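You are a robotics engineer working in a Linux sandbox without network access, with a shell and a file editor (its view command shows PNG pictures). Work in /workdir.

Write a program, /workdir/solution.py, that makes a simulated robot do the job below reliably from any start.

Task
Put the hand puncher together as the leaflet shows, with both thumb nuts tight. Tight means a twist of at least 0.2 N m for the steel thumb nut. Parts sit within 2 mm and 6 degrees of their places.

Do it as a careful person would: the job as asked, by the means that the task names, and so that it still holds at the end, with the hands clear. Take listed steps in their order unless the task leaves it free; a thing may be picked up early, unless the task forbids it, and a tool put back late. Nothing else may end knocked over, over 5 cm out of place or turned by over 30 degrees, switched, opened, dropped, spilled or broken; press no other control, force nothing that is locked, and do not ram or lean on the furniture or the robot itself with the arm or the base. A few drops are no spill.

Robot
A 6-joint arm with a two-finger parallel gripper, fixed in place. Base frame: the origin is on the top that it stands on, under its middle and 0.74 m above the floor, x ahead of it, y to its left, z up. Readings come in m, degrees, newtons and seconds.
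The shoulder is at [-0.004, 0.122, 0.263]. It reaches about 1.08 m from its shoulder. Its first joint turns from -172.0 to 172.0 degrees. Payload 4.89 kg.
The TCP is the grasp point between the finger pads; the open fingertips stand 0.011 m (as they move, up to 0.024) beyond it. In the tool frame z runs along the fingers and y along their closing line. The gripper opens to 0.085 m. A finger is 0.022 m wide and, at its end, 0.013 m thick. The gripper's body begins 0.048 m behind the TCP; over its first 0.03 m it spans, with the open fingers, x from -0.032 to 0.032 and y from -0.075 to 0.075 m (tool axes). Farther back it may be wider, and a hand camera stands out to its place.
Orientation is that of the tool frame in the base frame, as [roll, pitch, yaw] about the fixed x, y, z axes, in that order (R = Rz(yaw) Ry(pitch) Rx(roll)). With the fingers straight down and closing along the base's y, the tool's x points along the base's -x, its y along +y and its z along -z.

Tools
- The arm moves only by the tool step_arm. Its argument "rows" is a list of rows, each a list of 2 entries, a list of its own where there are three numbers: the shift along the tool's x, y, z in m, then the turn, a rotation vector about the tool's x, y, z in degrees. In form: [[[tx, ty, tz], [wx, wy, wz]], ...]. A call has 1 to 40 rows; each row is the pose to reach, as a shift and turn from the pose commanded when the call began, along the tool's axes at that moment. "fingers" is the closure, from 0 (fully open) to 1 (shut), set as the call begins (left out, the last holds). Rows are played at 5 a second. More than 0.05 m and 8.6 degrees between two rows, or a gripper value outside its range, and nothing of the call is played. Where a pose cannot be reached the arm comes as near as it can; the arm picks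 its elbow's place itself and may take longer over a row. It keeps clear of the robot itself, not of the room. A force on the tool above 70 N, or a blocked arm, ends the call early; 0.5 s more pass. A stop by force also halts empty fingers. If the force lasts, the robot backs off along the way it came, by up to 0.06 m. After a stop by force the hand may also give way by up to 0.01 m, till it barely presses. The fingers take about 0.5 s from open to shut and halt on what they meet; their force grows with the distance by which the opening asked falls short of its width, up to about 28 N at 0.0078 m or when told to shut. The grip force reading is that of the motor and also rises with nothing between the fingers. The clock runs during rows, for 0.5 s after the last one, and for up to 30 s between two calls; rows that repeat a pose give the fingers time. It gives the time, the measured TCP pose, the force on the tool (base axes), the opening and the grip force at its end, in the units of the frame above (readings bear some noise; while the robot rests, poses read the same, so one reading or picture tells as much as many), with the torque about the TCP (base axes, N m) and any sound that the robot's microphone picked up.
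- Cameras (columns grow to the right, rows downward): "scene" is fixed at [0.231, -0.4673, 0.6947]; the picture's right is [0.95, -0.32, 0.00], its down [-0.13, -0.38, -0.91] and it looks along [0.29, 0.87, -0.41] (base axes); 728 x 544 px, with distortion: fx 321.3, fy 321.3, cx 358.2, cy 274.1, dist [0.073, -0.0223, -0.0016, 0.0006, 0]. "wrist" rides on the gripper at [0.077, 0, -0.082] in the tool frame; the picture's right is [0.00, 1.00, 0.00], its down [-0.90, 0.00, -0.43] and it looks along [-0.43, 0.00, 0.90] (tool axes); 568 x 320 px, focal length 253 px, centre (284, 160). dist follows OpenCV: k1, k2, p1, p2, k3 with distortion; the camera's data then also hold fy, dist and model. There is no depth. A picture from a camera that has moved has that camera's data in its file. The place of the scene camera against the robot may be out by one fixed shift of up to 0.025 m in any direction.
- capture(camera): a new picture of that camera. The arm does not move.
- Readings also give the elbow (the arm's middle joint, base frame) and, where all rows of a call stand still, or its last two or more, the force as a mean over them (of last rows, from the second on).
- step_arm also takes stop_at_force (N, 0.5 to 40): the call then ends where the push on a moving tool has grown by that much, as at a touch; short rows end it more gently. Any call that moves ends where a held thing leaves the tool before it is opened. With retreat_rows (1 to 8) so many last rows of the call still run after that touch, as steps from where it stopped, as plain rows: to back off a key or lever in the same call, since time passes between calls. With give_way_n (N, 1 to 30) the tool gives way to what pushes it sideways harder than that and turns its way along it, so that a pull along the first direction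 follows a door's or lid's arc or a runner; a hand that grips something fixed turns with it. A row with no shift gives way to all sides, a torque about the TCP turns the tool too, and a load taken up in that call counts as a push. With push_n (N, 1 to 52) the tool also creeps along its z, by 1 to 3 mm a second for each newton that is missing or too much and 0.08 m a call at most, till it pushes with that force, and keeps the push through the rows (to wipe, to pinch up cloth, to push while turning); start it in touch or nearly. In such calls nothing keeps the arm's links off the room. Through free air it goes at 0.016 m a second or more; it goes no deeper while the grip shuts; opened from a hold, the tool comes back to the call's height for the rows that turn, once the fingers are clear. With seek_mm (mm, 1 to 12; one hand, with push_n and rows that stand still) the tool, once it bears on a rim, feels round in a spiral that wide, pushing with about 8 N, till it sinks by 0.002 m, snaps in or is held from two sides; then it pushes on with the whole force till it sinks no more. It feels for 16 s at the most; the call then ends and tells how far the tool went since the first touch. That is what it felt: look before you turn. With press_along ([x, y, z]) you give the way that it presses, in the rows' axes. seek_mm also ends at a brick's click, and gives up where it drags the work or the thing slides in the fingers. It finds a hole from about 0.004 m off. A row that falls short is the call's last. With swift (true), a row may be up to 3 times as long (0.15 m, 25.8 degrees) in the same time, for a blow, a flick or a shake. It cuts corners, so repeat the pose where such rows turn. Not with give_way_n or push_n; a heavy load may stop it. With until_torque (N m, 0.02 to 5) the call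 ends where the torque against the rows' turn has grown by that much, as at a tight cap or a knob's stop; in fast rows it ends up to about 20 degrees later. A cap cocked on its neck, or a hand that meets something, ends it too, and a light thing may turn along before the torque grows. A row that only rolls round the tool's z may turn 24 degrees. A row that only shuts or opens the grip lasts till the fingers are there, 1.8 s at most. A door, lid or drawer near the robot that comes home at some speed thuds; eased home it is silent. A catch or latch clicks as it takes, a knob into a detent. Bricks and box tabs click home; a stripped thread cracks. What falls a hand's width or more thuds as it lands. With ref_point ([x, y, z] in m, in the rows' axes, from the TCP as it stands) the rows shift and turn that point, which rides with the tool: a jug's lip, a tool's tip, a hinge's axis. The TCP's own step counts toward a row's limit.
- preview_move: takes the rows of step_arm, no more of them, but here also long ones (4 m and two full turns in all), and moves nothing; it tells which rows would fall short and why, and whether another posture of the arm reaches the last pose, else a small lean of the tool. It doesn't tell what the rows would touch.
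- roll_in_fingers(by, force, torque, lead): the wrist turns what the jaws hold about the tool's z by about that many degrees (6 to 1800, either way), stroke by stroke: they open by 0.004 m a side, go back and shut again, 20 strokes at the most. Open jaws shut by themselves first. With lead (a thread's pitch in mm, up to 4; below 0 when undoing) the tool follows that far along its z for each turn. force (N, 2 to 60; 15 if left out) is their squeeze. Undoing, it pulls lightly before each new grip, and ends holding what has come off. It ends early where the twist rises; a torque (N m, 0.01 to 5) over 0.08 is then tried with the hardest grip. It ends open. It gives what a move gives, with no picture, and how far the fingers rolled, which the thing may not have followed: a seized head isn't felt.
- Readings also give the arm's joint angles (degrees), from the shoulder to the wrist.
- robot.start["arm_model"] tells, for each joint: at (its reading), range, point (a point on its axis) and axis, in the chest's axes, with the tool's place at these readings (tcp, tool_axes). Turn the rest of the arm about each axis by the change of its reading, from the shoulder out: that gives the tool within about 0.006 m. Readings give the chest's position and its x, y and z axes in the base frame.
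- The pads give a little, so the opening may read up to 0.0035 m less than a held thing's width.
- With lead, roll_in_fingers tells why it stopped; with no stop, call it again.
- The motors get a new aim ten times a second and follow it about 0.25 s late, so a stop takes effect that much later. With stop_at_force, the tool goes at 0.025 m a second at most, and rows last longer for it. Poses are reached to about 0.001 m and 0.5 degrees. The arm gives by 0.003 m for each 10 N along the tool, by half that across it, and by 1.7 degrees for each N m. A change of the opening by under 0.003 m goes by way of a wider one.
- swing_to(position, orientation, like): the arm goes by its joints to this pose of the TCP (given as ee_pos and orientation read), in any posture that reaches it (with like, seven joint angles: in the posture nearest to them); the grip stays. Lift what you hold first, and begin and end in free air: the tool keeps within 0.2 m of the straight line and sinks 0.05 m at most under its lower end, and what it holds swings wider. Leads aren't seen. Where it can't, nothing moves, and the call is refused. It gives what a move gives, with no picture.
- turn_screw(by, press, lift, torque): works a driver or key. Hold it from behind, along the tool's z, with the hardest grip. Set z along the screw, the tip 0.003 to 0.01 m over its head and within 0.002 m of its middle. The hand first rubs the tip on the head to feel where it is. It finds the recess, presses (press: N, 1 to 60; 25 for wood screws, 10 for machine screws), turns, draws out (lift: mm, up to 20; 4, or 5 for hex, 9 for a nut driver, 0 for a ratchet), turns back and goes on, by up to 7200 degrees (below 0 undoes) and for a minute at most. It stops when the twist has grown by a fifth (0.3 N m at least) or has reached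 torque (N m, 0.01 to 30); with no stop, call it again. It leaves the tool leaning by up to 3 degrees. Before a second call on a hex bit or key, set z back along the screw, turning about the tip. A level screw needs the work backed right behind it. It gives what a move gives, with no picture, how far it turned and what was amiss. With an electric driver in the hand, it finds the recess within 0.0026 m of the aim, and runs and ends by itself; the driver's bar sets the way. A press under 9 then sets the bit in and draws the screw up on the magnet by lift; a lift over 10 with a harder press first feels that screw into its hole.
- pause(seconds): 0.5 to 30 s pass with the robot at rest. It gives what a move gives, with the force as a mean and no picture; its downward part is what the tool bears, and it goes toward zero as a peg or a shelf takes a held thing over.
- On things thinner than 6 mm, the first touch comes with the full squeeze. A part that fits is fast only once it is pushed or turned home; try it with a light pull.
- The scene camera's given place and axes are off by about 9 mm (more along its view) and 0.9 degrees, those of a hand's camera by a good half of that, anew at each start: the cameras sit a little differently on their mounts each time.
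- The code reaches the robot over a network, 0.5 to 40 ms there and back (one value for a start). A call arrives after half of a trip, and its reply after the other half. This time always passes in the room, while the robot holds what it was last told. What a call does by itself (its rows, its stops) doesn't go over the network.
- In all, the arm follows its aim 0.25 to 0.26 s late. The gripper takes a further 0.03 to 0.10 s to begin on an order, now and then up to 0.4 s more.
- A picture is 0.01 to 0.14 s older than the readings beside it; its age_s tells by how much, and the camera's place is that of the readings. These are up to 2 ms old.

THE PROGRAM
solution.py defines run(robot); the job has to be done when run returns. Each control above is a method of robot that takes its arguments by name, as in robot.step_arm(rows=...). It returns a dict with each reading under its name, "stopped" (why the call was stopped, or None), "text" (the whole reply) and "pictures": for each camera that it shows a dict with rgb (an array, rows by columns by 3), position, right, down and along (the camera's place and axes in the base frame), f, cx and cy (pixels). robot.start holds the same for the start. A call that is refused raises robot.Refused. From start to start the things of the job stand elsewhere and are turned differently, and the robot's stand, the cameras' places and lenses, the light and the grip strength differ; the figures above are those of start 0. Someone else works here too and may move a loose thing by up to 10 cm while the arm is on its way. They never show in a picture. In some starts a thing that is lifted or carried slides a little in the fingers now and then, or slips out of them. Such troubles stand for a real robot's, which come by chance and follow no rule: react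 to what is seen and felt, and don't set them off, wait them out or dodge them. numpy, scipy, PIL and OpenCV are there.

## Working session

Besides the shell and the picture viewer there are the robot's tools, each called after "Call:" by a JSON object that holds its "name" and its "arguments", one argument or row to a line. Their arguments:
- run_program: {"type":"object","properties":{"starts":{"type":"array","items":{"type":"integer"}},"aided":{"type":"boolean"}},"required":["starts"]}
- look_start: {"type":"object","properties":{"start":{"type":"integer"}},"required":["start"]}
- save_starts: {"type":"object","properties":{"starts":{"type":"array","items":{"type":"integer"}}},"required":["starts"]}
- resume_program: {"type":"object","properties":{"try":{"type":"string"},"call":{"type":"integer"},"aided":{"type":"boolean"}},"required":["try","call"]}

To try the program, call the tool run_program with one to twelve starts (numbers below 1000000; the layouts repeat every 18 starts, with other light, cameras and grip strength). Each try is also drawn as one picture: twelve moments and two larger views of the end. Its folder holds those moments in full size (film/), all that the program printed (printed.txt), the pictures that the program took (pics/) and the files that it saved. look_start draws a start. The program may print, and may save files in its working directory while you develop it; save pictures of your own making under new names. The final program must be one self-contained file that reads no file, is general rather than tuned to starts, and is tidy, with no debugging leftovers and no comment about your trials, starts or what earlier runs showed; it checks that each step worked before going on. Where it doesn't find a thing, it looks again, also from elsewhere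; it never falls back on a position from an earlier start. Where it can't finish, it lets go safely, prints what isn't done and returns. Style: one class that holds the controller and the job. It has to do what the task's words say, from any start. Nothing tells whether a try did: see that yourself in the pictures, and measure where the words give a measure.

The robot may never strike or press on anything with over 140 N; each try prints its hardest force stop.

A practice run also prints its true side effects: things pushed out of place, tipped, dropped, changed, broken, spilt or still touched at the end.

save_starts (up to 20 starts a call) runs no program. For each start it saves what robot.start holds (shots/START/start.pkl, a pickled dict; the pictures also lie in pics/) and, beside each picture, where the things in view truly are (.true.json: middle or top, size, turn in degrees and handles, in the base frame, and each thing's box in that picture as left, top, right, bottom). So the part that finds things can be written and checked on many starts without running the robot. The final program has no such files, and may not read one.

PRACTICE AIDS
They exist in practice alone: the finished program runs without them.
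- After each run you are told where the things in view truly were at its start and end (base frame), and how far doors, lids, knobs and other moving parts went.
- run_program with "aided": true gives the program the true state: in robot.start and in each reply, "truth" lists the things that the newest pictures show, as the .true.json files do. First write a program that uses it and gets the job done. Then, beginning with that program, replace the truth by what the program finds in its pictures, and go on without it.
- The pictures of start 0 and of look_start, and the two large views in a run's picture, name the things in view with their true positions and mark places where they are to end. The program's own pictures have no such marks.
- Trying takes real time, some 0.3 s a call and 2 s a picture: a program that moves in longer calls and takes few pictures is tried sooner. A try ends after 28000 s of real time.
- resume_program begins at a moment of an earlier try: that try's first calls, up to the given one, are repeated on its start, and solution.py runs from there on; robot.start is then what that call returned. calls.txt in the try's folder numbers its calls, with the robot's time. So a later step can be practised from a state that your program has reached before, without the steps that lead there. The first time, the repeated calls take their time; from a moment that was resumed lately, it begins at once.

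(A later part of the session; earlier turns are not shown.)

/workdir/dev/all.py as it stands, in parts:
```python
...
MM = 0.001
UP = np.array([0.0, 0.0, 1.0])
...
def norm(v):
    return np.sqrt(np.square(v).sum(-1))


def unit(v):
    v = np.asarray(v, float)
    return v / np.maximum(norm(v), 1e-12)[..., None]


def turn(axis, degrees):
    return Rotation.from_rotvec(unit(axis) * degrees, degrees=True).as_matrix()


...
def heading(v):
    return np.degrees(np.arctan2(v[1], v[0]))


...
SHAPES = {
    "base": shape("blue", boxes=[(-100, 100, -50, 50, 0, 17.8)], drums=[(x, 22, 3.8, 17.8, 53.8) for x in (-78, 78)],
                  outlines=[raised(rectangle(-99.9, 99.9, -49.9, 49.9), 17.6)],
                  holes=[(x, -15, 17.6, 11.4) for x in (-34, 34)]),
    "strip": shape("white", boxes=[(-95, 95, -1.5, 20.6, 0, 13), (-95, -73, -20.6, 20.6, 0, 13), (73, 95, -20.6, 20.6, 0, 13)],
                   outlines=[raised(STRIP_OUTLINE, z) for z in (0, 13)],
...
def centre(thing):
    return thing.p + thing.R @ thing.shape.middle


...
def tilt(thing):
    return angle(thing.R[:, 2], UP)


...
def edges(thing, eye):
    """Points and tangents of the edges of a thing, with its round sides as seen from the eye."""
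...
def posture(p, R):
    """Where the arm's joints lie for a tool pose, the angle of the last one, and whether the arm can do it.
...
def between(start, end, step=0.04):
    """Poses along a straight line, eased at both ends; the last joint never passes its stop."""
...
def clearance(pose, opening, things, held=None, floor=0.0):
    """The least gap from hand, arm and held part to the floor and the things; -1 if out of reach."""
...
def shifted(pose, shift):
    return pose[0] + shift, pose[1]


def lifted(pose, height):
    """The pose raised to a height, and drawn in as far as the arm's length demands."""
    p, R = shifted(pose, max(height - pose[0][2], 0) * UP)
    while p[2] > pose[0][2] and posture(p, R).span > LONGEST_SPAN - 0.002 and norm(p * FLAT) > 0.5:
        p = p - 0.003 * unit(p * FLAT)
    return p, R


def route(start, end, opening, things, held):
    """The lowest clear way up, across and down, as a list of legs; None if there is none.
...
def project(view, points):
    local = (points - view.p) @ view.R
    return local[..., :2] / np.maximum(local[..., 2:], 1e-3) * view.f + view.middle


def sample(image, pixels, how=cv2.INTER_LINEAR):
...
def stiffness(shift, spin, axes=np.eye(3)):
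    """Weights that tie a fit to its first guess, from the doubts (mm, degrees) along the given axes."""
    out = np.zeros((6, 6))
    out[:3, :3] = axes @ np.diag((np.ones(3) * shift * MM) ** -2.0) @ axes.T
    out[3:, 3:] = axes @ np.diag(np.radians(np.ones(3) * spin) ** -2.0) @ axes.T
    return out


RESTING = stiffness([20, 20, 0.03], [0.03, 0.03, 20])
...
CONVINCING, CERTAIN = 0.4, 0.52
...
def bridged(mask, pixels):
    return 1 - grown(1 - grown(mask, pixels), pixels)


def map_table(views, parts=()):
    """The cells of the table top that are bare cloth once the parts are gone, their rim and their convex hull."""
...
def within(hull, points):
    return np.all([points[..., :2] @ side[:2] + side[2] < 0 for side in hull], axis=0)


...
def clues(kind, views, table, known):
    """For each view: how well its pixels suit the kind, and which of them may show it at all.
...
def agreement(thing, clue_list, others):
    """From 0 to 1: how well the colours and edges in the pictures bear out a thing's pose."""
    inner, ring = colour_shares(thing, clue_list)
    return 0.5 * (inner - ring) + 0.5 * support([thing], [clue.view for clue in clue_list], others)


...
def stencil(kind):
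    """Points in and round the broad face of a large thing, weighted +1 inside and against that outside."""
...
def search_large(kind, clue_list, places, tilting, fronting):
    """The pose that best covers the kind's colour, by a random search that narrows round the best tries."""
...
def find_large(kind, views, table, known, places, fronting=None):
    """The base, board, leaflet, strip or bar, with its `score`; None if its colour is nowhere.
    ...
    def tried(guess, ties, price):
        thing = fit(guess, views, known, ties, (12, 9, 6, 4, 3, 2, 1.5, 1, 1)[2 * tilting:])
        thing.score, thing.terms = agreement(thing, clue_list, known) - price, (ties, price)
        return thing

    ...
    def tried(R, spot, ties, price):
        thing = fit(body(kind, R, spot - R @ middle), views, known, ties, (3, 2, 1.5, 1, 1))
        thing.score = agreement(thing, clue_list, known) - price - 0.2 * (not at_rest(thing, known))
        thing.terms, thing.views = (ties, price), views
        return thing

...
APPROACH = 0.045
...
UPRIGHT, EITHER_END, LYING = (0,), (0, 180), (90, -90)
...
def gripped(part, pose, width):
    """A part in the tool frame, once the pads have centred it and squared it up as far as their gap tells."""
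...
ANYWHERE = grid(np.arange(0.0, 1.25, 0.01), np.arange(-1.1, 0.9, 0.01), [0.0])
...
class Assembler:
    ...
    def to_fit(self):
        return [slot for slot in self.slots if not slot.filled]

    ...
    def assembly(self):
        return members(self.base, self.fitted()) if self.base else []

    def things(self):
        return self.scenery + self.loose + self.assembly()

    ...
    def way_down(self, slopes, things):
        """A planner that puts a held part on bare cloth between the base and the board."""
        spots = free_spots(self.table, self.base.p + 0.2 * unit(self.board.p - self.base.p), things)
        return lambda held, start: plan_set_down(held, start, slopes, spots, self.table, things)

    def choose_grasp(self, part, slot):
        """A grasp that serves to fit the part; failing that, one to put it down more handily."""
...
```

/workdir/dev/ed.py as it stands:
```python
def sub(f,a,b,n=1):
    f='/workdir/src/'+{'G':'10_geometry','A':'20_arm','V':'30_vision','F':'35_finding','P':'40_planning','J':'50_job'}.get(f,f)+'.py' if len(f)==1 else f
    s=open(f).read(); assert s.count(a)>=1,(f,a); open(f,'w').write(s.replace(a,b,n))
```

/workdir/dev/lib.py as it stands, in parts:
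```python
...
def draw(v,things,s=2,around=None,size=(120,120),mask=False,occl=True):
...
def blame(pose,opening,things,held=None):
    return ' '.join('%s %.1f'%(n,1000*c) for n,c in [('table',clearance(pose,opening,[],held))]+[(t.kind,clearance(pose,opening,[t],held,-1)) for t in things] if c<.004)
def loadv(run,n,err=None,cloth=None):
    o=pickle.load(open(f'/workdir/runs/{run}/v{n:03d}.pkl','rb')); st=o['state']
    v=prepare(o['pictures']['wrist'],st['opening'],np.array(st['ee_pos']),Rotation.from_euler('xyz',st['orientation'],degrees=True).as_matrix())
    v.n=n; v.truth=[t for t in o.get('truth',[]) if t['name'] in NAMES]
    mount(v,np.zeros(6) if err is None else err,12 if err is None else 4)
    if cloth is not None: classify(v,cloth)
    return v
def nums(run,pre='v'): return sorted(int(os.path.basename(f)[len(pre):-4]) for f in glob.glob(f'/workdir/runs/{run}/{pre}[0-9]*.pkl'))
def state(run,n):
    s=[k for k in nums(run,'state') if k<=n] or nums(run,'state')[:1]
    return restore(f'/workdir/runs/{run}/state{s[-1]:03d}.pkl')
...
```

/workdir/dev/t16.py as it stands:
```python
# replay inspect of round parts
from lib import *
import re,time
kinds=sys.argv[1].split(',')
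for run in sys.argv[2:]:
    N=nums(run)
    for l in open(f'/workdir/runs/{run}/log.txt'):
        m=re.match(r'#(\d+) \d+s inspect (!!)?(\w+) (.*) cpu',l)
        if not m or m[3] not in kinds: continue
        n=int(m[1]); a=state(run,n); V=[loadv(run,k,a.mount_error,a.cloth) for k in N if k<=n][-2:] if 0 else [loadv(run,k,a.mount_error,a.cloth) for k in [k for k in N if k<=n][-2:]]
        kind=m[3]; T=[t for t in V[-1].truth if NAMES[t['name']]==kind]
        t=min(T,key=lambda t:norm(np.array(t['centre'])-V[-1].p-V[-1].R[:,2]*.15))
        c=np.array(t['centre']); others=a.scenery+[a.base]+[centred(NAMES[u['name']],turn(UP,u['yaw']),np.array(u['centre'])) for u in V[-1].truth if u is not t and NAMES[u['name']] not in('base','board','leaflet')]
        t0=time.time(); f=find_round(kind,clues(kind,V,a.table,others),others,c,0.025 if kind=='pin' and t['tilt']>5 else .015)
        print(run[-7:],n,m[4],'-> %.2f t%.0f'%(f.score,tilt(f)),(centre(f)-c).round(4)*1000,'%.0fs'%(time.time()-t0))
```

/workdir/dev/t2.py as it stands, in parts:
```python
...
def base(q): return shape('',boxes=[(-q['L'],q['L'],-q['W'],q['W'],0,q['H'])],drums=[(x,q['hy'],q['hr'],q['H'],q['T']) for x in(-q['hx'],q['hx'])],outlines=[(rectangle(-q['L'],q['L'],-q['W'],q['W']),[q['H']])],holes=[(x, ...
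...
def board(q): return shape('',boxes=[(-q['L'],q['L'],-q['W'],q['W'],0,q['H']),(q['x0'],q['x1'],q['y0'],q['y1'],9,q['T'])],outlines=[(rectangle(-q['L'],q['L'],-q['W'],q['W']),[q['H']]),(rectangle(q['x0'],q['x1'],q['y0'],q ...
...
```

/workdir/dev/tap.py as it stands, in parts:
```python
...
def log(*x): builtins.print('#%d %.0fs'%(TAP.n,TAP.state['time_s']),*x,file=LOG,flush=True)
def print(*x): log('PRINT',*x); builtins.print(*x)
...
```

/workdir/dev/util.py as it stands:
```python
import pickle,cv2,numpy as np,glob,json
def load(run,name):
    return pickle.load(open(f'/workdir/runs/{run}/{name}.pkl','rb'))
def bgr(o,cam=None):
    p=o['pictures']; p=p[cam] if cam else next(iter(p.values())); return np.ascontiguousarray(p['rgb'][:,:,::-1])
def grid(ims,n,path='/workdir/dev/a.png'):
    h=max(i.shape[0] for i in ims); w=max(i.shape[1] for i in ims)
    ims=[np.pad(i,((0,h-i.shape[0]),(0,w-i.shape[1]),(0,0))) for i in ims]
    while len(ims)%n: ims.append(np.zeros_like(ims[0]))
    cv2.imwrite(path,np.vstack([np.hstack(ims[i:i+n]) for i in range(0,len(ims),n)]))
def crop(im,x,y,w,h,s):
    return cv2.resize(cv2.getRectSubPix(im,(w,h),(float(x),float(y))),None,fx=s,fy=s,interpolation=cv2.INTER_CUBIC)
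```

```bash
cd /workdir; grep -B8 -A8 "passed its limit" runs/020_start70/log.txt | cut -c1-260 | uniq | head -40; echo; grep -E "overview|PRINT|survey|route|pick|set_down" runs/020_start75/log.txt | cut -c1-200
```

```text
#390 1106s inspect !!pin 0.53 t180/0 d[-0.3 -0.1 30.3] r0.87 cpu2
#390 1106s choose_grasp direct False lean 60 slant 120 open 42 cost 3.60 cpu2
#396 1119s see_held [-2.86  0.15  0.87] [-0.03  1.57 -0.05] model: !!pin t180/1 d[0.3 0.2 30.3] open 27.9 cpu0
#396 1119s pick support 0.29 open 27.9 !!pin t180/1 d[0.3 0.2 30.3] arm [ 0.41 -0.14 -0.12] cpu0
#396 1119s     route [90, 90, 59] 64
#400 1132s set_down at [ 677.91 -335.85   21.19] tilt 90 low 7.7 cpu0
#405 1139s inspect pin 0.65 t180/180 d[-0.5 -0.8 0.3] r0.76 cpu2
#405 1139s choose_grasp direct False lean 60 slant 120 open 42 cost 3.58 cpu1
#408 1151s     step_arm  stopped in row 8: the force on the tool passed its limit at 72 N (the   [-3.5 -2.   7. ]
#408 1151s     SOUND ['stops so far: 1, the hardest at 72 N']
#408 1151s PRINT Setback: stopped in row 8: the force on the tool passed its limit at 72 N (the readings are from after the stop); the commanded pose is now the measured one.
#409 1153s     SOUND ['stops so far: 1, the hardest at 72 N']
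#410 1155s     SOUND ['stops so far: 1, the hardest at 72 N']
#411 1156s     SOUND ['stops so far: 1, the hardest at 72 N']
#412 1160s     SOUND ['stops so far: 1, the hardest at 72 N']
#414 1163s     SOUND ['stops so far: 1, the hardest at 72 N']
#416 1166s     SOUND ['stops so far: 1, the hardest at 72 N']
#417 1166s overview base t0/0 d[0.0 -0.3 -0.1] y-0.4, board 0.82 t0/0 d[-0.9 0.0 -0.5] y0.0, leaflet 0.75 t0/0 d[0.6 -4.5 -0.5] y0.3 cpu2
#418 1170s     SOUND ['stops so far: 1, the hardest at 72 N']

#8 12s overview base t0/0 d[-0.3 0.8 -0.1] y0.8, board 0.73 t0/0 d[-0.7 4.3 -0.5] y0.2, leaflet 0.79 t0 at [ 877.03 -336.66  132.5 ] cpu2
#30 49s survey board 0.75 t0/0 d[0.2 0.2 -0.5] y0.1, leaflet 0.78 t0/0 d[1.7 -2.1 -0.5] y-0.4, strip 0.92 t0/0 d[0.4 0.5 -0.5] y-0.0, bar 0.83 t0/0 d[-0.5 -0.3 0.0] y0.1, spring 0.88 t0/0 d[0.4 0.6 -0
#42 97s pick support 0.67 open 22.0 die t0/0 d[0.1 -0.4 -0.5] arm [-1.33  0.66 -0.5 ] cpu0
#42 97s     route [100, 102, 102] 40
#69 152s pick support 0.72 open 21.3 die t0/0 d[-0.9 0.2 -0.5] arm [ 0.31  0.23 -0.49] cpu0
#69 152s     route [100, 100, 56] 27
#74 170s set_down at [ 534.17 -124.44    1.14] tilt 0 low 1.9 cpu0
#87 196s pick support 0.68 open 21.1 die t0/0 d[0.3 0.4 -0.5] arm [ 0.72 -0.26  0.11] cpu0
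#87 196s     route [70, 102, 102] 32
#88 199s PRINT Setback: the die is no longer in the fingers.
#97 212s PRINT Setback: the leaflet is nowhere to be seen.
#104 223s overview base t0/0 d[-0.3 0.2 -0.1] y0.5, board 0.73 t0/0 d[-0.3 0.2 -0.5] y0.1, leaflet 0.74 t0/0 d[0.8 -1.5 -0.5] y-0.4 cpu2
#155 294s survey board 0.77 t0/0 d[0.2 0.5 -0.5] y-0.0, leaflet 0.76 t0/0 d[1.3 -1.6 -0.5] y-0.4, strip 0.92 t0/0 d[0.2 0.8 -0.5] y-0.1, bar 0.85 t0/0 d[-0.1 -0.2 -0.0] y0.1, spring 0.90 t0/0 d[0.5 0.
#166 344s pick support 0.67 open 21.9 !!die t0/180 d[-0.2 -0.0 -0.5] arm [-0.13  0.97  0.5 ] cpu0
#166 344s     route [70, 102, 102] 32
#193 398s pick support 0.79 open 21.9 strip t0/0 d[0.0 -0.1 -0.4] y0.3 arm [-0.62 -0.12 -1.11] cpu0
#193 398s     route [100, 100, 95] 34
#220 455s pick support 0.81 open 57.9 bar t0/0 d[-0.2 -0.0 0.0] y0.1 arm [-0.06 -0.42  0.13] cpu0
#220 455s     route [100, 100, 92] 31
#252 538s pick support 0.74 open 26.7 nut t0/1 d[-0.6 -0.2 -0.6] arm [-0.36 -0.85 -0.32] cpu0
#252 538s     route [100, 100, 96] 26
#278 701s pick support 0.45 open 27.0 nut t0/2 d[1.1 -0.5 -0.7] arm [ 0.02 -0.45  0.5 ] cpu0
#278 701s     route [100, 100, 97] 27
#279 704s PRINT Setback: the nut is no longer in the fingers.
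#288 718s overview base t0/0 d[0.6 0.5 -0.1] y0.4, board 0.83 t0/0 d[-0.1 0.2 -0.5] y-0.1, leaflet 0.74 t0/0 d[0.7 -1.6 -0.5] y-0.4 cpu2
#324 764s survey board 0.89 t0/0 d[0.4 0.8 -0.5] y-0.1, leaflet 0.77 t0/0 d[1.5 -2.1 -0.5] y-0.3, spring 0.90 t0/0 d[0.4 0.7 0.0], spring 0.88 t0/0 d[0.2 0.8 0.0], pin 0.76 t0/0 d[0.4 -0.6 0.3], !!nut
#336 821s pick support 0.74 open 27.0 nut t180/180 d[-0.2 0.0 -0.6] arm [-0.09  0.1  -0.25] cpu0
#336 821s     route [90, 90, 56] 26
#340 834s set_down at [645.06   9.3   14.82] tilt 180 low 0.1 cpu0
#353 871s pick support 0.73 open 26.8 nut t180/180 d[-0.4 0.6 -0.7] arm [-0.31 -0.04 -0.61] cpu0
#353 871s     route [70, 70, 55] 24
#357 885s set_down at [648.54   3.33  13.77] tilt 90 low 0.8 cpu0
#369 911s pick support 0.65 open 27.2 nut t91/90 d[-0.3 -0.0 -0.8] arm [-0.29 -0.25 -0.17] cpu0
#369 911s     route [70, 70, 55] 27
#373 926s set_down at [644.01  10.7    0.43] tilt 0 low 0.4 cpu0
#386 950s pick support 0.75 open 27.3 nut t0/2 d[-0.6 0.6 -0.6] arm [-0.22  0.64 -0.71] cpu0
#386 950s     route [110, 110, 95] 26
#387 954s PRINT Setback: the nut is no longer in the fingers.
#396 968s overview base t0/0 d[1.2 0.3 -0.1] y0.4, board 0.83 t0/0 d[-0.1 0.2 -0.5] y-0.1, leaflet 0.73 t0/0 d[0.7 -1.5 -0.5] y-0.4 cpu2
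#447 1036s survey board 0.87 t0/0 d[0.2 0.8 -0.5] y-0.1, leaflet 0.79 t0/0 d[0.9 -1.8 -0.5] y-0.5, spring 0.90 t0/0 d[0.3 0.8 -0.0], spring 0.88 t0/0 d[0.1 0.9 0.0], pin 0.73 t0/0 d[0.1 -0.5 0.3], pin
#459 1097s pick support 0.58 open 26.7 nut t90/90 d[0.3 0.4 0.7] arm [-0.5  -0.74 -0.67] cpu0
#459 1097s     route None 33
#459 1097s PRINT Setback: there is no clear way for the arm.
#459 1097s     route None 33
#459 1097s PRINT Setback: there is no clear way for the arm.
#469 1112s PRINT Setback: the leaflet is nowhere to be seen.
#476 1123s PRINT Setback: the leaflet is nowhere to be seen.
#483 1134s PRINT Setback: the leaflet is nowhere to be seen.
#490 1145s PRINT Setback: the leaflet is nowhere to be seen.
#492 1150s PRINT Not done: fit a nut, fit a spring, fit a spring, fit a pin, fit a pin, tighten a nut, tighten a nut.
```

```bash
cd /workdir; grep -E "^#3[0-9][0-9] " runs/020_start70/log.txt | grep -E "survey|inspect|PRINT|choose" | cut -c1-330 | tail -8; cd dev; cat > t36.py <<'E'
from lib import *
run='020_start70'; N=nums(run); ims=[]
a=state(run,390); print([ (t.kind,centre(t),round(tilt(t))) for t in a.loose])
for n in [k for k in N if k<=390][-2:]:
    v=loadv(run,n,a.mount_error,a.cloth); ims.append(draw(v,[a.loose[-1]],3,centre(a.loose[-1]),(150,130))); print([(t['centre'],t['tilt']) for t in v.truth if 'pin' in t['name']])
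a=state(run,405)
for n in [k for k in N if k<=405][-2:]:
    v=loadv(run,n,a.mount_error,a.cloth); ims.append(draw(v,[a.loose[-1]],3,centre(a.loose[-1]),(150,130)))
tile(ims,4,'/workdir/dev/a.png')
a.failed_grasps=[]; a.pose=v.tool_p,v.tool_R; a.p,a.R=a.pose
part=a.loose[-1]; g,d=a.choose_grasp(part,[s for s in a.to_fit()][0])
before=shifted(g.pose,-APPROACH*g.R[:,2]); print(g.pose,a.base.p,a.board.p)
legs=route(a.pose,before,g.opening,a.things(),None); P=[]; s=a.pose
for e,st in legs: P+=between(s,e,st); s=e
for i,p in enumerate(P): b=posture(*p); print(i,p[0],p[1][:,2],'%.0f'%b.roll,'%.3f'%clearance(p,g.opening,a.things()),blame(p,g.opening,a.things()),b.joints[2])
E
python3 t36.py; sed -n 405,410p ../runs/020_start70/calls.txt
```

```text
#300 930s inspect pin 0.80 t0/0 d[-0.8 -0.8 0.3] r0.77 cpu2
#300 930s choose_grasp direct True lean 9 slant 9 open 42 cost 0.33 cpu2
#325 978s inspect !!pin 0.57 t180/0 d[0.1 -0.0 30.3] r0.87 cpu2
#325 978s choose_grasp direct False lean 60 slant 120 open 42 cost 3.66 cpu3
#331 995s PRINT Setback: the pin is not between the fingers.
#386 1072s survey board 0.83 t0/0 d[-0.7 0.1 -0.5] y-0.3, !!leaflet 0.74 t0/0 d[0.1 -5.6 -0.5] y0.1, pin 0.70 t1/0 d[-0.8 -0.4 0.8] cpu30
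#390 1106s inspect !!pin 0.53 t180/0 d[-0.3 -0.1 30.3] r0.87 cpu2
#390 1106s choose_grasp direct False lean 60 slant 120 open 42 cost 3.60 cpu2
[('pin', array([ 0.742, -0.447,  0.065]), 180)]
[([0.742, -0.447, 0.035], 0), ([0.571, -0.223, 0.056], 1)]
[([0.742, -0.447, 0.035], 0), ([0.571, -0.223, 0.056], 1)]
(array([ 0.699, -0.319,  0.023]), array([[-0.433, -0.5  , -0.75 ],
       [-0.25 ,  0.866, -0.433],
       [ 0.866, -0.   , -0.5  ]])) [ 0.597 -0.196 -0.   ] [ 0.872 -0.477  0.   ]
0 [ 0.721 -0.244  0.081] [ 0.255 -0.001 -0.967] -33 0.032  [ 0.503 -0.3    0.294]
1 [ 0.721 -0.244  0.086] [ 0.255 -0.001 -0.967] -33 0.033  [ 0.503 -0.3    0.299]
2 [ 0.721 -0.244  0.093] [ 0.255 -0.001 -0.967] -33 0.034  [ 0.503 -0.3    0.306]
3 [ 0.721 -0.244  0.098] [ 0.255 -0.001 -0.967] -33 0.034  [ 0.503 -0.3    0.31 ]
4 [ 0.721 -0.244  0.1  ] [ 0.255 -0.001 -0.967] -33 0.034  [ 0.503 -0.3    0.313]
5 [ 0.721 -0.245  0.1  ] [ 0.234 -0.013 -0.972] -33 0.036  [ 0.508 -0.299  0.315]
6 [ 0.721 -0.248  0.1  ] [ 0.188 -0.036 -0.982] -33 0.038  [ 0.521 -0.298  0.32 ]
7 [ 0.722 -0.252  0.1  ] [ 0.112 -0.075 -0.991] -33 0.042  [ 0.541 -0.296  0.326]
8 [ 0.723 -0.257  0.1  ] [ 0.027 -0.117 -0.993] -33 0.041  [ 0.563 -0.294  0.332]
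9 [ 0.724 -0.261  0.1  ] [-0.065 -0.16  -0.985] -33 0.038  [ 0.588 -0.291  0.336]
10 [ 0.725 -0.265  0.1  ] [-0.161 -0.205 -0.965] -33 0.038  [ 0.614 -0.288  0.339]
11 [ 0.726 -0.269  0.1  ] [-0.259 -0.249 -0.933] -33 0.038  [ 0.641 -0.286  0.339]
12 [ 0.727 -0.274  0.1  ] [-0.355 -0.29  -0.889] -33 0.039  [ 0.668 -0.284  0.337]
13 [ 0.728 -0.278  0.1  ] [-0.445 -0.327 -0.833] -33 0.040  [ 0.695 -0.283  0.333]
14 [ 0.729 -0.282  0.1  ] [-0.527 -0.359 -0.77 ] -33 0.040  [ 0.72  -0.283  0.327]
15 [ 0.73  -0.287  0.1  ] [-0.599 -0.385 -0.702] -33 0.040  [ 0.743 -0.284  0.32 ]
16 [ 0.731 -0.291  0.1  ] [-0.659 -0.406 -0.633] -32 0.039  [ 0.765 -0.286  0.312]
17 [ 0.732 -0.295  0.1  ] [-0.709 -0.422 -0.565] -32 0.039  [ 0.784 -0.29   0.303]
18 [ 0.732 -0.298  0.1  ] [-0.737 -0.43  -0.521] -32 0.039  [ 0.796 -0.293  0.297]
19 [ 0.733 -0.3    0.1  ] [-0.75  -0.433 -0.5  ] -32 0.039  [ 0.801 -0.294  0.294]
20 [ 0.733 -0.3    0.095] [-0.75  -0.433 -0.5  ] -32 0.038  [ 0.801 -0.294  0.29 ]
21 [ 0.733 -0.3    0.086] [-0.75  -0.433 -0.5  ] -32 0.035  [ 0.801 -0.294  0.281]
22 [ 0.733 -0.3    0.073] [-0.75  -0.433 -0.5  ] -32 0.029  [ 0.801 -0.294  0.267]
23 [ 0.733 -0.3    0.059] [-0.75  -0.433 -0.5  ] -32 0.027  [ 0.801 -0.294  0.253]
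24 [ 0.733 -0.3    0.05 ] [-0.75  -0.433 -0.5  ] -32 0.025  [ 0.801 -0.294  0.244]
25 [ 0.733 -0.3    0.046] [-0.75  -0.433 -0.5  ] -32 0.023  [ 0.801 -0.294  0.24 ]
405 1139.4 s capture
406 1142.9 s step_arm
407 1148.9 s step_arm
408 1151.0 s step_arm
409 1153.0 s step_arm
410 1155.3 s step_arm
```

View /workdir/dev/a.png

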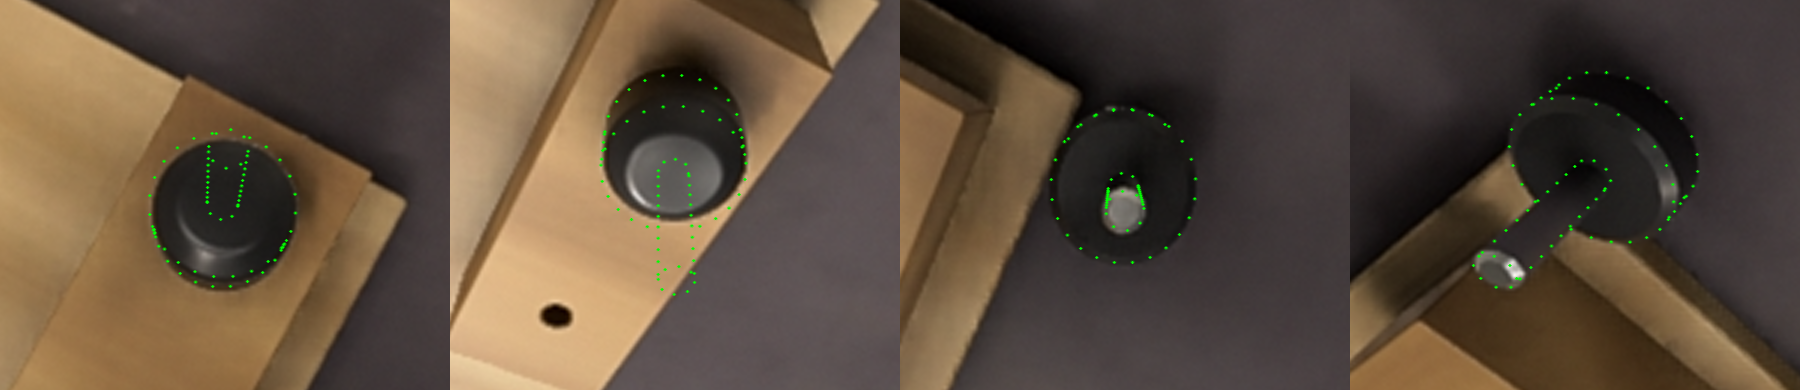

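```bash
cd /workdir/dev; cat > t37.py <<'E'
from lib import *
run='020_start70'; N=nums(run); ims=[]
a=state(run,405)
for n in (N[1],N[9],403,405):
    v=loadv(run,n,a.mount_error,a.cloth); ims.append(draw(v,[a.board],1.6))
tile(ims,2,'/workdir/dev/a.png')
E
python3 t37.py
```

```text
(no output)
```

View /workdir/dev/a.png

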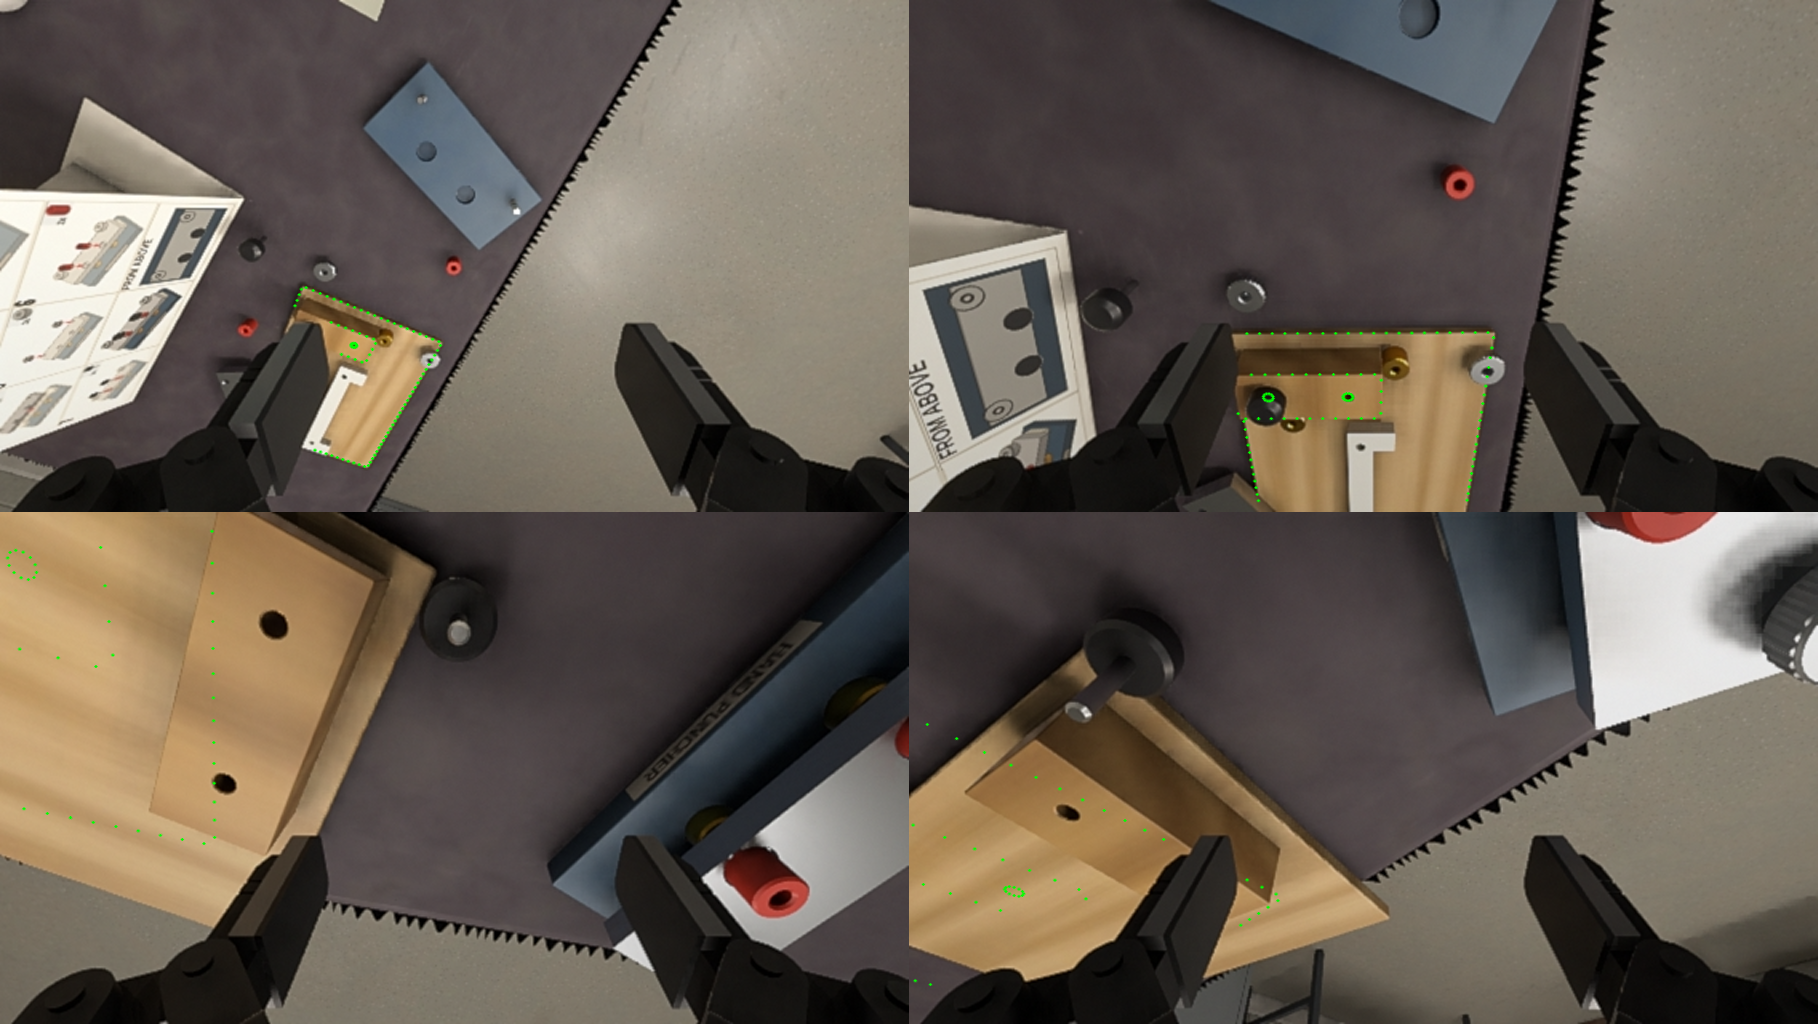

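```bash
cd /workdir/dev; cat > t38.py <<'E'
from lib import *
run='020_start70'; last=None
for n in nums(run):
    for t in pickle.load(open(f'/workdir/runs/{run}/v{n:03d}.pkl','rb')).get('truth',[]):
        if t['name']=='punch parts board' and (t['centre'],t['yaw'])!=last: last=t['centre'],t['yaw']; print(n,last)
run='020_start75'; N=nums(run)
a=state(run,459); a.failed_grasps=[]
v=loadv(run,459,a.mount_error,a.cloth); print([(t.kind,centre(t)) for t in a.loose])
part=a.loose[-1]; a.loose=a.loose[:-1]; a.pose=v.tool_p,v.tool_R; a.p,a.R=a.pose; held=gripped(part,a.pose,.0267)
pl=a.way_down(UPRIGHT,a.things())(held,a.pose) or a.way_down(LYING,a.things())(held,a.pose); end=shifted(pl.pose,.03*UP)
print(a.pose,end)
for h in (0,.06,.1,.16,.28):
    A,B=lifted(a.pose,h),lifted(end,h)
    c=[clearance(p,.0267,a.things(),held,.014) for p in [A]+between(A,B,.015)]
    e=[(clearance(p,.0267,a.things()),blame(p,.0267,a.things())) for lo,hi in((a.pose,A),(end,B)) for p in between(lo,hi,.01)[2:]]
    print(h,min(c),min(e))
ims=[]
for n in [k for k in N if 88<k<=97 or 459<k<=469]:
    v=loadv(run,n,a.mount_error,a.cloth); ims.append(draw(v,a.scenery[:2],1)); print(n,v.tool_p)
tile(ims,3,'/workdir/dev/a.png')
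E
python3 t38.py
```

```text
10 ([0.873, -0.477, 0.021], 136.0)
403 ([0.853, -0.416, 0.021], 122.0)
417 ([0.856, -0.418, 0.021], 123.0)
[('spring', array([0.64 , 0.125, 0.01 ])), ('spring', array([0.739, 0.127, 0.01 ])), ('pin', array([ 0.636, -0.095,  0.024])), ('pin', array([0.906, 0.128, 0.024])), ('nut', array([ 0.617, -0.075,  0.013]))]
(array([ 0.616, -0.075,  0.033]), array([[-0.35 ,  0.935,  0.049],
       [ 0.927,  0.353, -0.129],
       [-0.137, -0.   , -0.991]])) (array([0.614, 0.046, 0.063]), array([[-0.494,  0.866,  0.078],
       [ 0.855,  0.5  , -0.135],
       [-0.156,  0.   , -0.988]]))
0 -0.01396536597065789 (np.float64(0.0006415368075970151), 'pin 0.6')
0.06 -0.0021754604350050274 (np.float64(-0.002175462104983341), 'pin -2.2')
0.1 0.018434473340650806 (np.float64(-0.0021754618266536224), 'pin -2.2')
0.16 0.07660508602373213 (np.float64(-0.0021754602759594746), 'pin -2.2')
0.28 0.18817204830278544 (np.float64(-0.002175459321686151), 'pin -2.2')
93 [0.418 0.006 0.4  ]
95 [0.601 0.006 0.399]
97 [0.821 0.008 0.399]
465 [0.418 0.006 0.4  ]
467 [0.601 0.008 0.401]
469 [0.819 0.014 0.4  ]
```

View /workdir/dev/a.png

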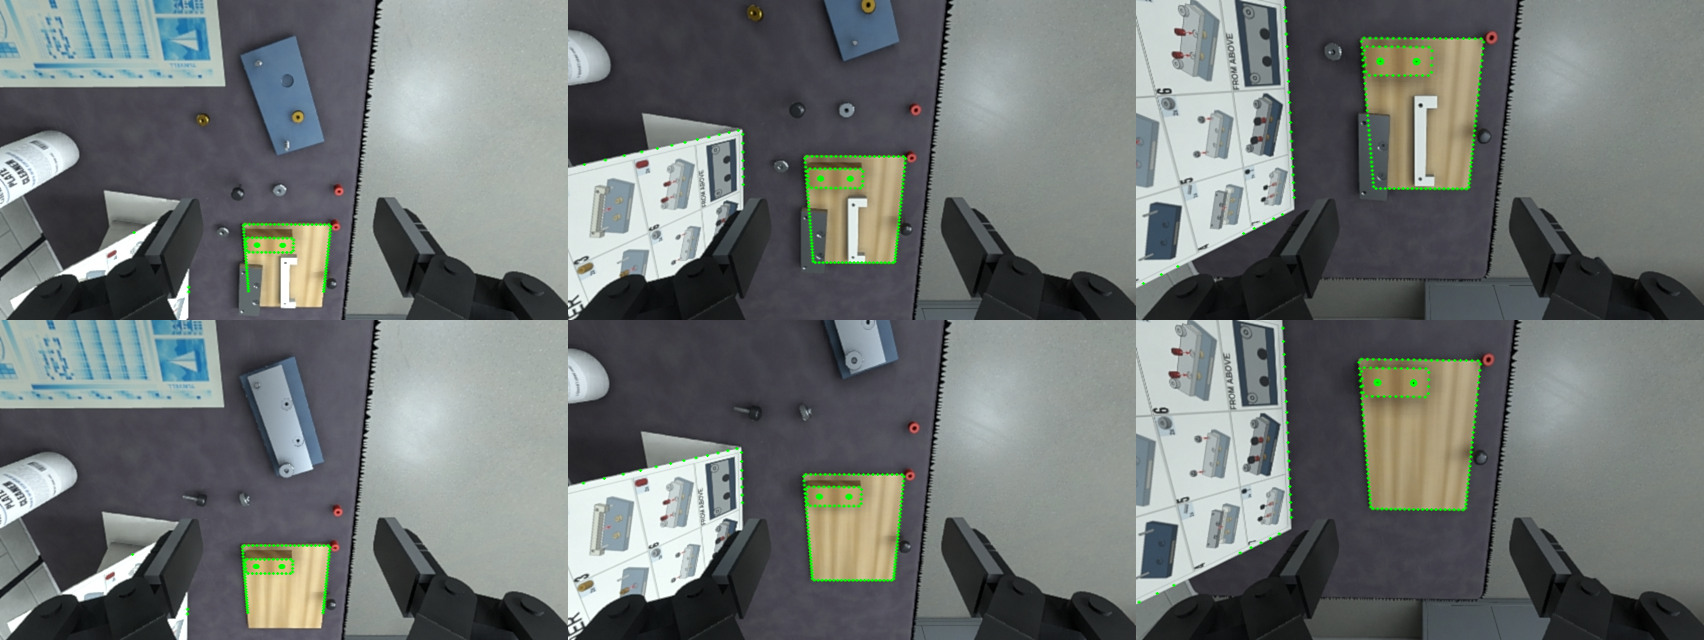

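```bash
cd /workdir/dev; grep -E "^#3(2[89]|3[0-9]) " ../runs/020_start75/log.txt | cut -c1-120 | grep -E "inspect|choose"; cat > t39.py <<'E'
from lib import *
import lib,time
run='020_start75'
for ns in ((93,95,97),(465,467,469)):
    a=state(run,ns[-1]); V=[loadv(run,n,a.mount_error,a.cloth) for n in ns]
    table=map_table(V); places=ANYWHERE[within(table.hull,ANYWHERE)]
    known=[a.board]+a.assembly(); cl=clues('leaflet',V,None,known)
    r=search_large('leaflet',cl,places,False,a.board); L=a.scenery[1]
    print(r.p,heading(r.R[:,0]),'true',L.p,heading(L.R[:,0]),'inside hull',within(table.hull,L.p),KDTree(places).query(L.p)[0],agreement(L,cl,known))
    f=find_large('leaflet',V,None,known,places,a.board); print(f.p,heading(f.R[:,0]),f.score)
E
python3 t39.py
```

```text
#328 801s inspect nut t180/180 d[-0.0 -0.2 -0.7] r0.78 cpu1
#328 801s choose_grasp direct False lean 9 slant 171 open 41 cost 5.05 cpu6
[ 0.874 -0.345  0.   ] 170.4400891992224 true [ 0.877 -0.346  0.   ] 170.62134270504419 inside hull True 0.005422769724718971 0.7203683215797695
[ 0.876 -0.345  0.   ] 170.5501873177272 0.7050022290354875
[ 0.814 -0.368  0.   ] 136.2841281985121 true [ 0.876 -0.345  0.   ] 170.53413184474581 inside hull True 0.006205898103345617 0.7388936938084022
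[ 0.812 -0.367 -0.   ] 138.47422306526852 0.28397391066801636
```

```bash
cd /workdir/dev; cat > /tmp/e.py <<'E'
from ed import sub
sub('F','CONVINCING, CERTAIN = 0.4, 0.52\n','CONVINCING, CERTAIN = 0.4, 0.52\nRANDOM = np.random.default_rng(0)\n')
sub('F','''    random, to_places = np.random.default_rng(0), KDTree(places).query
''','''    to_places = KDTree(places).query
''')
sub('F','likely[random.integers','likely[RANDOM.integers'); sub('F','= random.uniform','= RANDOM.uniform'); sub('F','* random.normal','* RANDOM.normal')
E
PYTHONPATH=. python3 /tmp/e.py; cat > t39.py <<'E'
from lib import *
import lib,time
for run,ns in [('020_start75',(93,95,97)),('020_start75',(465,467,469))]+[(f'020_start{s}',None) for s in range(69,77)]:
    ns=ns or nums(run)[:3]
    a=state(run,ns[-1]); V=[loadv(run,n,a.mount_error*(ns[0]>20),a.cloth) for n in ns]
    table=map_table(V); places=ANYWHERE[within(table.hull,ANYWHERE)]
    known=[a.board]+a.assembly(); cl=clues('leaflet',V,None,known); L=a.scenery[1]; t=time.time()
    R=[search_large('leaflet',cl,places,False,a.board) for _ in range(12)]
    print(run,[round(norm(r.p-L.p)*1000) for r in R],'%.1fs'%((time.time()-t)/12))
E
python3 t39.py
```

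```text
020_start75 [3, 66, 1, 29, 3, 2, 3, 66, 66, 4, 3, 3] 0.4s
020_start75 [66, 67, 36, 34, 66, 67, 34, 65, 66, 66, 65, 34] 0.4s
020_start69 [5, 6, 8, 7, 5, 6, 8, 4, 6, 4, 5, 7] 0.4s
020_start70 [21, 23, 22, 23, 24, 22, 21, 23, 13, 22, 20, 21] 0.4s
020_start71 [11, 11, 7, 11, 7, 9, 10, 7, 8, 8, 7, 10] 0.4s
020_start72 [9, 6, 8, 9, 7, 7, 7, 8, 7, 8, 7, 10] 0.4s
020_start73 [2, 2, 2, 1, 3, 2, 2, 2, 3, 4, 2, 2] 0.4s
020_start74 [10, 10, 11, 9, 11, 9, 9, 10, 10, 10, 10, 11] 0.4s
020_start75 [9, 9, 10, 8, 9, 8, 10, 9, 9, 9, 9, 9] 0.4s
020_start76 [2, 3, 2, 2, 1, 3, 1, 2, 3, 5, 4, 3] 0.4s
```

```bash
cd /workdir/dev; cat > t40.py <<'E'
from lib import *
run='020_start75'; ns=(465,467,469); a=state(run,469); V=[loadv(run,n,a.mount_error,a.cloth) for n in ns]
table=map_table(V); places=ANYWHERE[within(table.hull,ANYWHERE)]
known=[a.board]+a.assembly(); cl=clues('leaflet',V,None,known); L=a.scenery[1]
r=search_large('leaflet',cl,places,False,a.board)
P,W=stencil('leaflet')
for t in (L,r): print([float((sample(cv2.blur(c.suits-.4*c.usable,(3,3)),project(c.view,P@t.R.T+t.p))@W).round(3)) for c in cl], unit(t.p-a.board.p)@t.R[:,1])
ims=[draw(v,[r],1) for v in V]+[np.uint8(np.dstack([c.suits*255,c.suits*255,np.maximum(c.suits*255,(1-c.usable)*120)])) for c in cl]
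tile(ims,3,'/workdir/dev/a.png')
E
python3 t40.py
```

```text
[0.017, 0.214, 0.279] 0.9921414210788587
[0.026, 0.33, 0.173] 0.8449228331241299
```

View /workdir/dev/a.png

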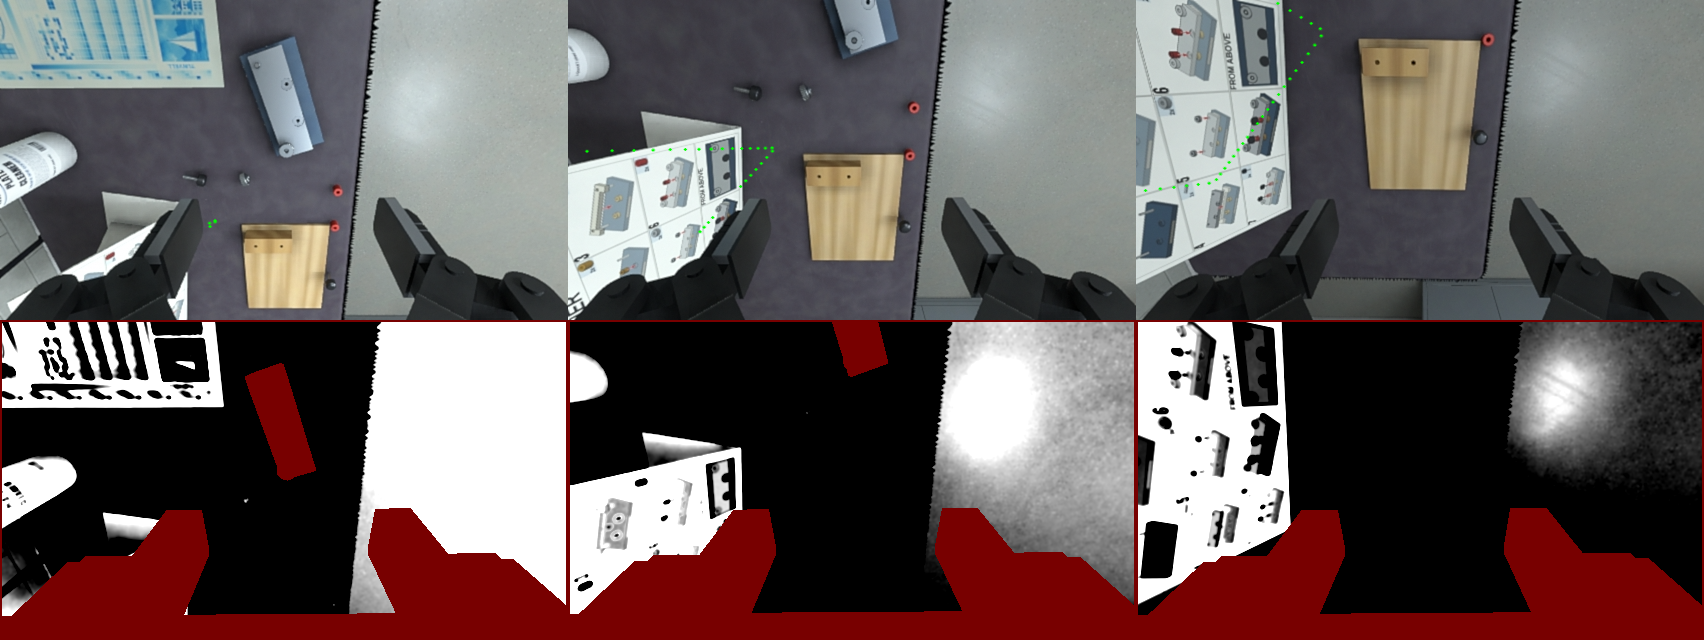

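```bash
cd /workdir/dev; cat > /tmp/e.py <<'E'
from ed import sub
sub('F','''    Known things of a like colour are left out; but on the strip and the bar, a nut or pin shows by its edges.
''','''    Known things of a like colour are left out; but on the strip and the bar, a nut or pin shows by its edges.
    The drawings on the leaflet count as paper.
''')
sub('F','''        if flats:
            faces, own''','''        if kind == "leaflet":
            suits = bridged(np.uint8(suits > 0.5), 18)
        if flats:
            faces, own''')
sub('F','''def find_large(kind, views, table, known, places, fronting=None):
    """The base, board, leaflet, strip or bar, with its `score`; None if its colour is nowhere.

    It is sought at the given places, and with its front toward the thing `fronting` if there is one.
    """''','''def find_large(kind, views, table, known, places, fronting=None, last_seen=()):
    """The base, board, leaflet, strip or bar, with its `score`; None if its colour is nowhere.

    It is sought at the given places and where it was last seen, with its front toward the thing `fronting`.
    """''')
sub('F','''    found = []
    for yaw in (0,) if fronting''','''    found = [tried(thing, RESTING, 0) for thing in last_seen if thing.kind == kind]
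    for yaw in (0,) if fronting''')
sub('J','places, *found)','places, *found, last_seen=self.scenery)')
sub('F','''            yield turn([1, 0, 0], 180), floor + SHAPES[kind].size[2] - middle[2], RESTING, 0.01
''','''            yield turn([1, 0, 0], 180), floor + SHAPES[kind].size[2] - middle[2], RESTING, 0.01
        if kind == "pin" and floor > 0.03:
            yield np.eye(3), floor + middle[2] - 0.03, stiffness([20, 20, 1], [0.03, 0.03, 20]), 0
''')
sub('F','"""The ways in which a round part may stand or lie, as','"""The ways in which a round part may stand, lie or (a pin) hang in a hole, as')
sub('A','''        ends = [pose for low, high in ((start, a), (end, b)) for pose in between(low, high, 0.01)[2:]]
        if all(clearance(pose, opening, things) > 0 for pose in ends):
''','''        if all(clearance(pose, opening, things) > 0 for pose in between(end, b, 0.01)[2:]):
''')
sub('P','''            for gap, price in ((0.014, 0), (0.008, 0.4)) if clearance(pose, grasp.width, things) > 0.5 * MM else ():
''','''            lifts = all(clearance(shifted(pose, up * UP), grasp.width, things) > 0.5 * MM for up in (0, 0.012, 0.025))
            for gap, price in ((0.014, 0), (0.008, 0.4)) if lifts else ():
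''')
E
PYTHONPATH=. python3 /tmp/e.py; python3 t39.py; python3 t16.py pin 020_start70 020_start72 020_start73 019_start65 | cut -c1-130
```

```text
020_start75 [23, 22, 23, 24, 22, 23, 23, 23, 23, 22, 23, 22] 0.4s
020_start75 [22, 24, 23, 23, 22, 24, 22, 24, 22, 23, 23, 24] 0.4s
020_start69 [25, 26, 25, 25, 26, 25, 25, 25, 25, 26, 26, 26] 0.4s
020_start70 [27, 27, 29, 29, 29, 28, 30, 31, 27, 30, 29, 28] 0.4s
020_start71 [12, 12, 11, 10, 12, 11, 11, 11, 11, 11, 11, 11] 0.4s
020_start72 [6, 7, 7, 6, 6, 8, 8, 8, 7, 6, 8, 8] 0.4s
020_start73 [3, 3, 4, 4, 4, 3, 4, 4, 3, 5, 3, 4] 0.4s
020_start74 [3, 4, 4, 4, 3, 4, 3, 3, 3, 2, 3, 4] 0.4s
020_start75 [14, 14, 14, 16, 15, 15, 16, 15, 14, 16, 15, 14] 0.4s
020_start76 [6, 5, 6, 6, 3, 6, 2, 6, 4, 5, 6, 6] 0.4s
start70 300 0.80 t0/0 d[-0.8 -0.8 0.3] r0.77 -> 0.80 t0 [-0.8 -0.8  0.3] 1s
start70 325 0.57 t180/0 d[0.1 -0.0 30.3] r0.87 -> 0.75 t0 [-1.  -0.9  0.6] 1s
start70 390 0.53 t180/0 d[-0.3 -0.1 30.3] r0.87 -> 0.75 t0 [-0.6  0.1 -0.5] 1s
start70 405 0.65 t180/180 d[-0.5 -0.8 0.3] r0.76 -> 0.65 t180 [-0.5 -0.8  0.3] 1s
start70 478 0.69 t180/180 d[-0.2 -0.4 0.3] r0.76 -> 0.69 t180 [-0.1 -0.2  0.3] 1s
start70 496 0.60 t90/93 d[0.2 -0.6 -2.0] r0.79 -> 0.60 t91 [ 0.3 -1.2 -2.3] 1s
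start72 317 0.65 t54/55 d[0.4 0.3 -0.7] r0.87 -> 0.65 t55 [-0.4  0.4 -0. ] 3s
start72 343 0.78 t0/0 d[-0.2 0.5 0.3] r0.98 -> 0.78 t0 [-0.2  0.5  0.3] 2s
start73 293 0.79 t0/0 d[-0.5 -0.0 0.3] r0.53 -> 0.79 t0 [-0.5 -0.   0.3] 1s
start73 319 0.63 t94/93 d[1.2 -0.6 0.8] r0.68 -> 0.63 t94 [ 1.2 -0.6  0.8] 1s
start73 336 0.63 t93/93 d[-0.2 -0.9 -0.3] r0.60 -> 0.63 t93 [-0.2 -0.9 -0.3] 1s
start65 419 0.80 t0/0 d[-0.7 -0.7 0.3] r0.65 -> 0.79 t0 [-0.7 -0.7  0.3] 1s
start65 489 0.59 t94/93 d[0.3 -0.5 -0.3] r0.60 -> 0.60 t95 [ 0.1 -0.7 -0.1] 1s
start65 516 0.74 t0/0 d[-0.5 -0.3 0.3] r0.92 -> 0.75 t0 [-0.5 -0.3  0.3] 1s
```

```bash
cd /workdir/dev; cat > t39.py <<'E'
from lib import *
import lib,time,re
cases=[('020_start75',(93,95,97)),('020_start75',(465,467,469))]
for f in sorted(glob.glob('/workdir/runs/0[12]*/log.txt')):
    run=f.split('/')[-2]
    if run[:3] in('012','013','019','020') and nums(run,'state'):
        n=[int(l.split()[0][1:]) for l in open(f) if ' overview ' in l][0]; cases.append((run,[k for k in nums(run) if k<=n]))
old=lib.bridged; out={}
for run,ns in cases:
    a=state(run,ns[-1]); V=[loadv(run,n,a.mount_error if ns[0]>20 else None,a.cloth) for n in ns]
    table=map_table(V); places=ANYWHERE[within(table.hull,ANYWHERE)]
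    known=[a.board]+a.assembly(); L=a.scenery[1]
    for rad in (0,8,12,18):
        lib.bridged=lambda m,p:old(m,rad)
        f=find_large('leaflet',V,None,known,places,a.board); out.setdefault(rad,[]).append((norm(f.p-L.p)*1000,f.score))
for rad,v in out.items(): v=np.array(v); print(rad,v[:,0].round().astype(int),'min score %.2f'%v[:,1].min())
E
python3 t39.py
```

```text
0 [18 67  2 12 10 11  4  8  2  6 10 59  9 12  4 15  5  7  2  5 10 10  5  6  6 13  5  7  5  7  9  5] min score 0.29
8 [ 1  0  2 12 10 11  4  8  2  6 10 10  9 12  4 15  5  7  2  5 10  8  5  6  6 13  5  7  4  7  9  5] min score 0.74
12 [ 1  0  2 12 10 11  4  8  2  6 10 10  9 12  4 15  5  7  2  5 10  8  5  6  6 13  5  7  4  7  9  5] min score 0.76
18 [ 1  0  2 12 10 11  4  8  2  6 10 10  9 12  4 15  5  7 37  5 10  8  5  6  6 13  5  7  4  7  9  5] min score 0.46
```

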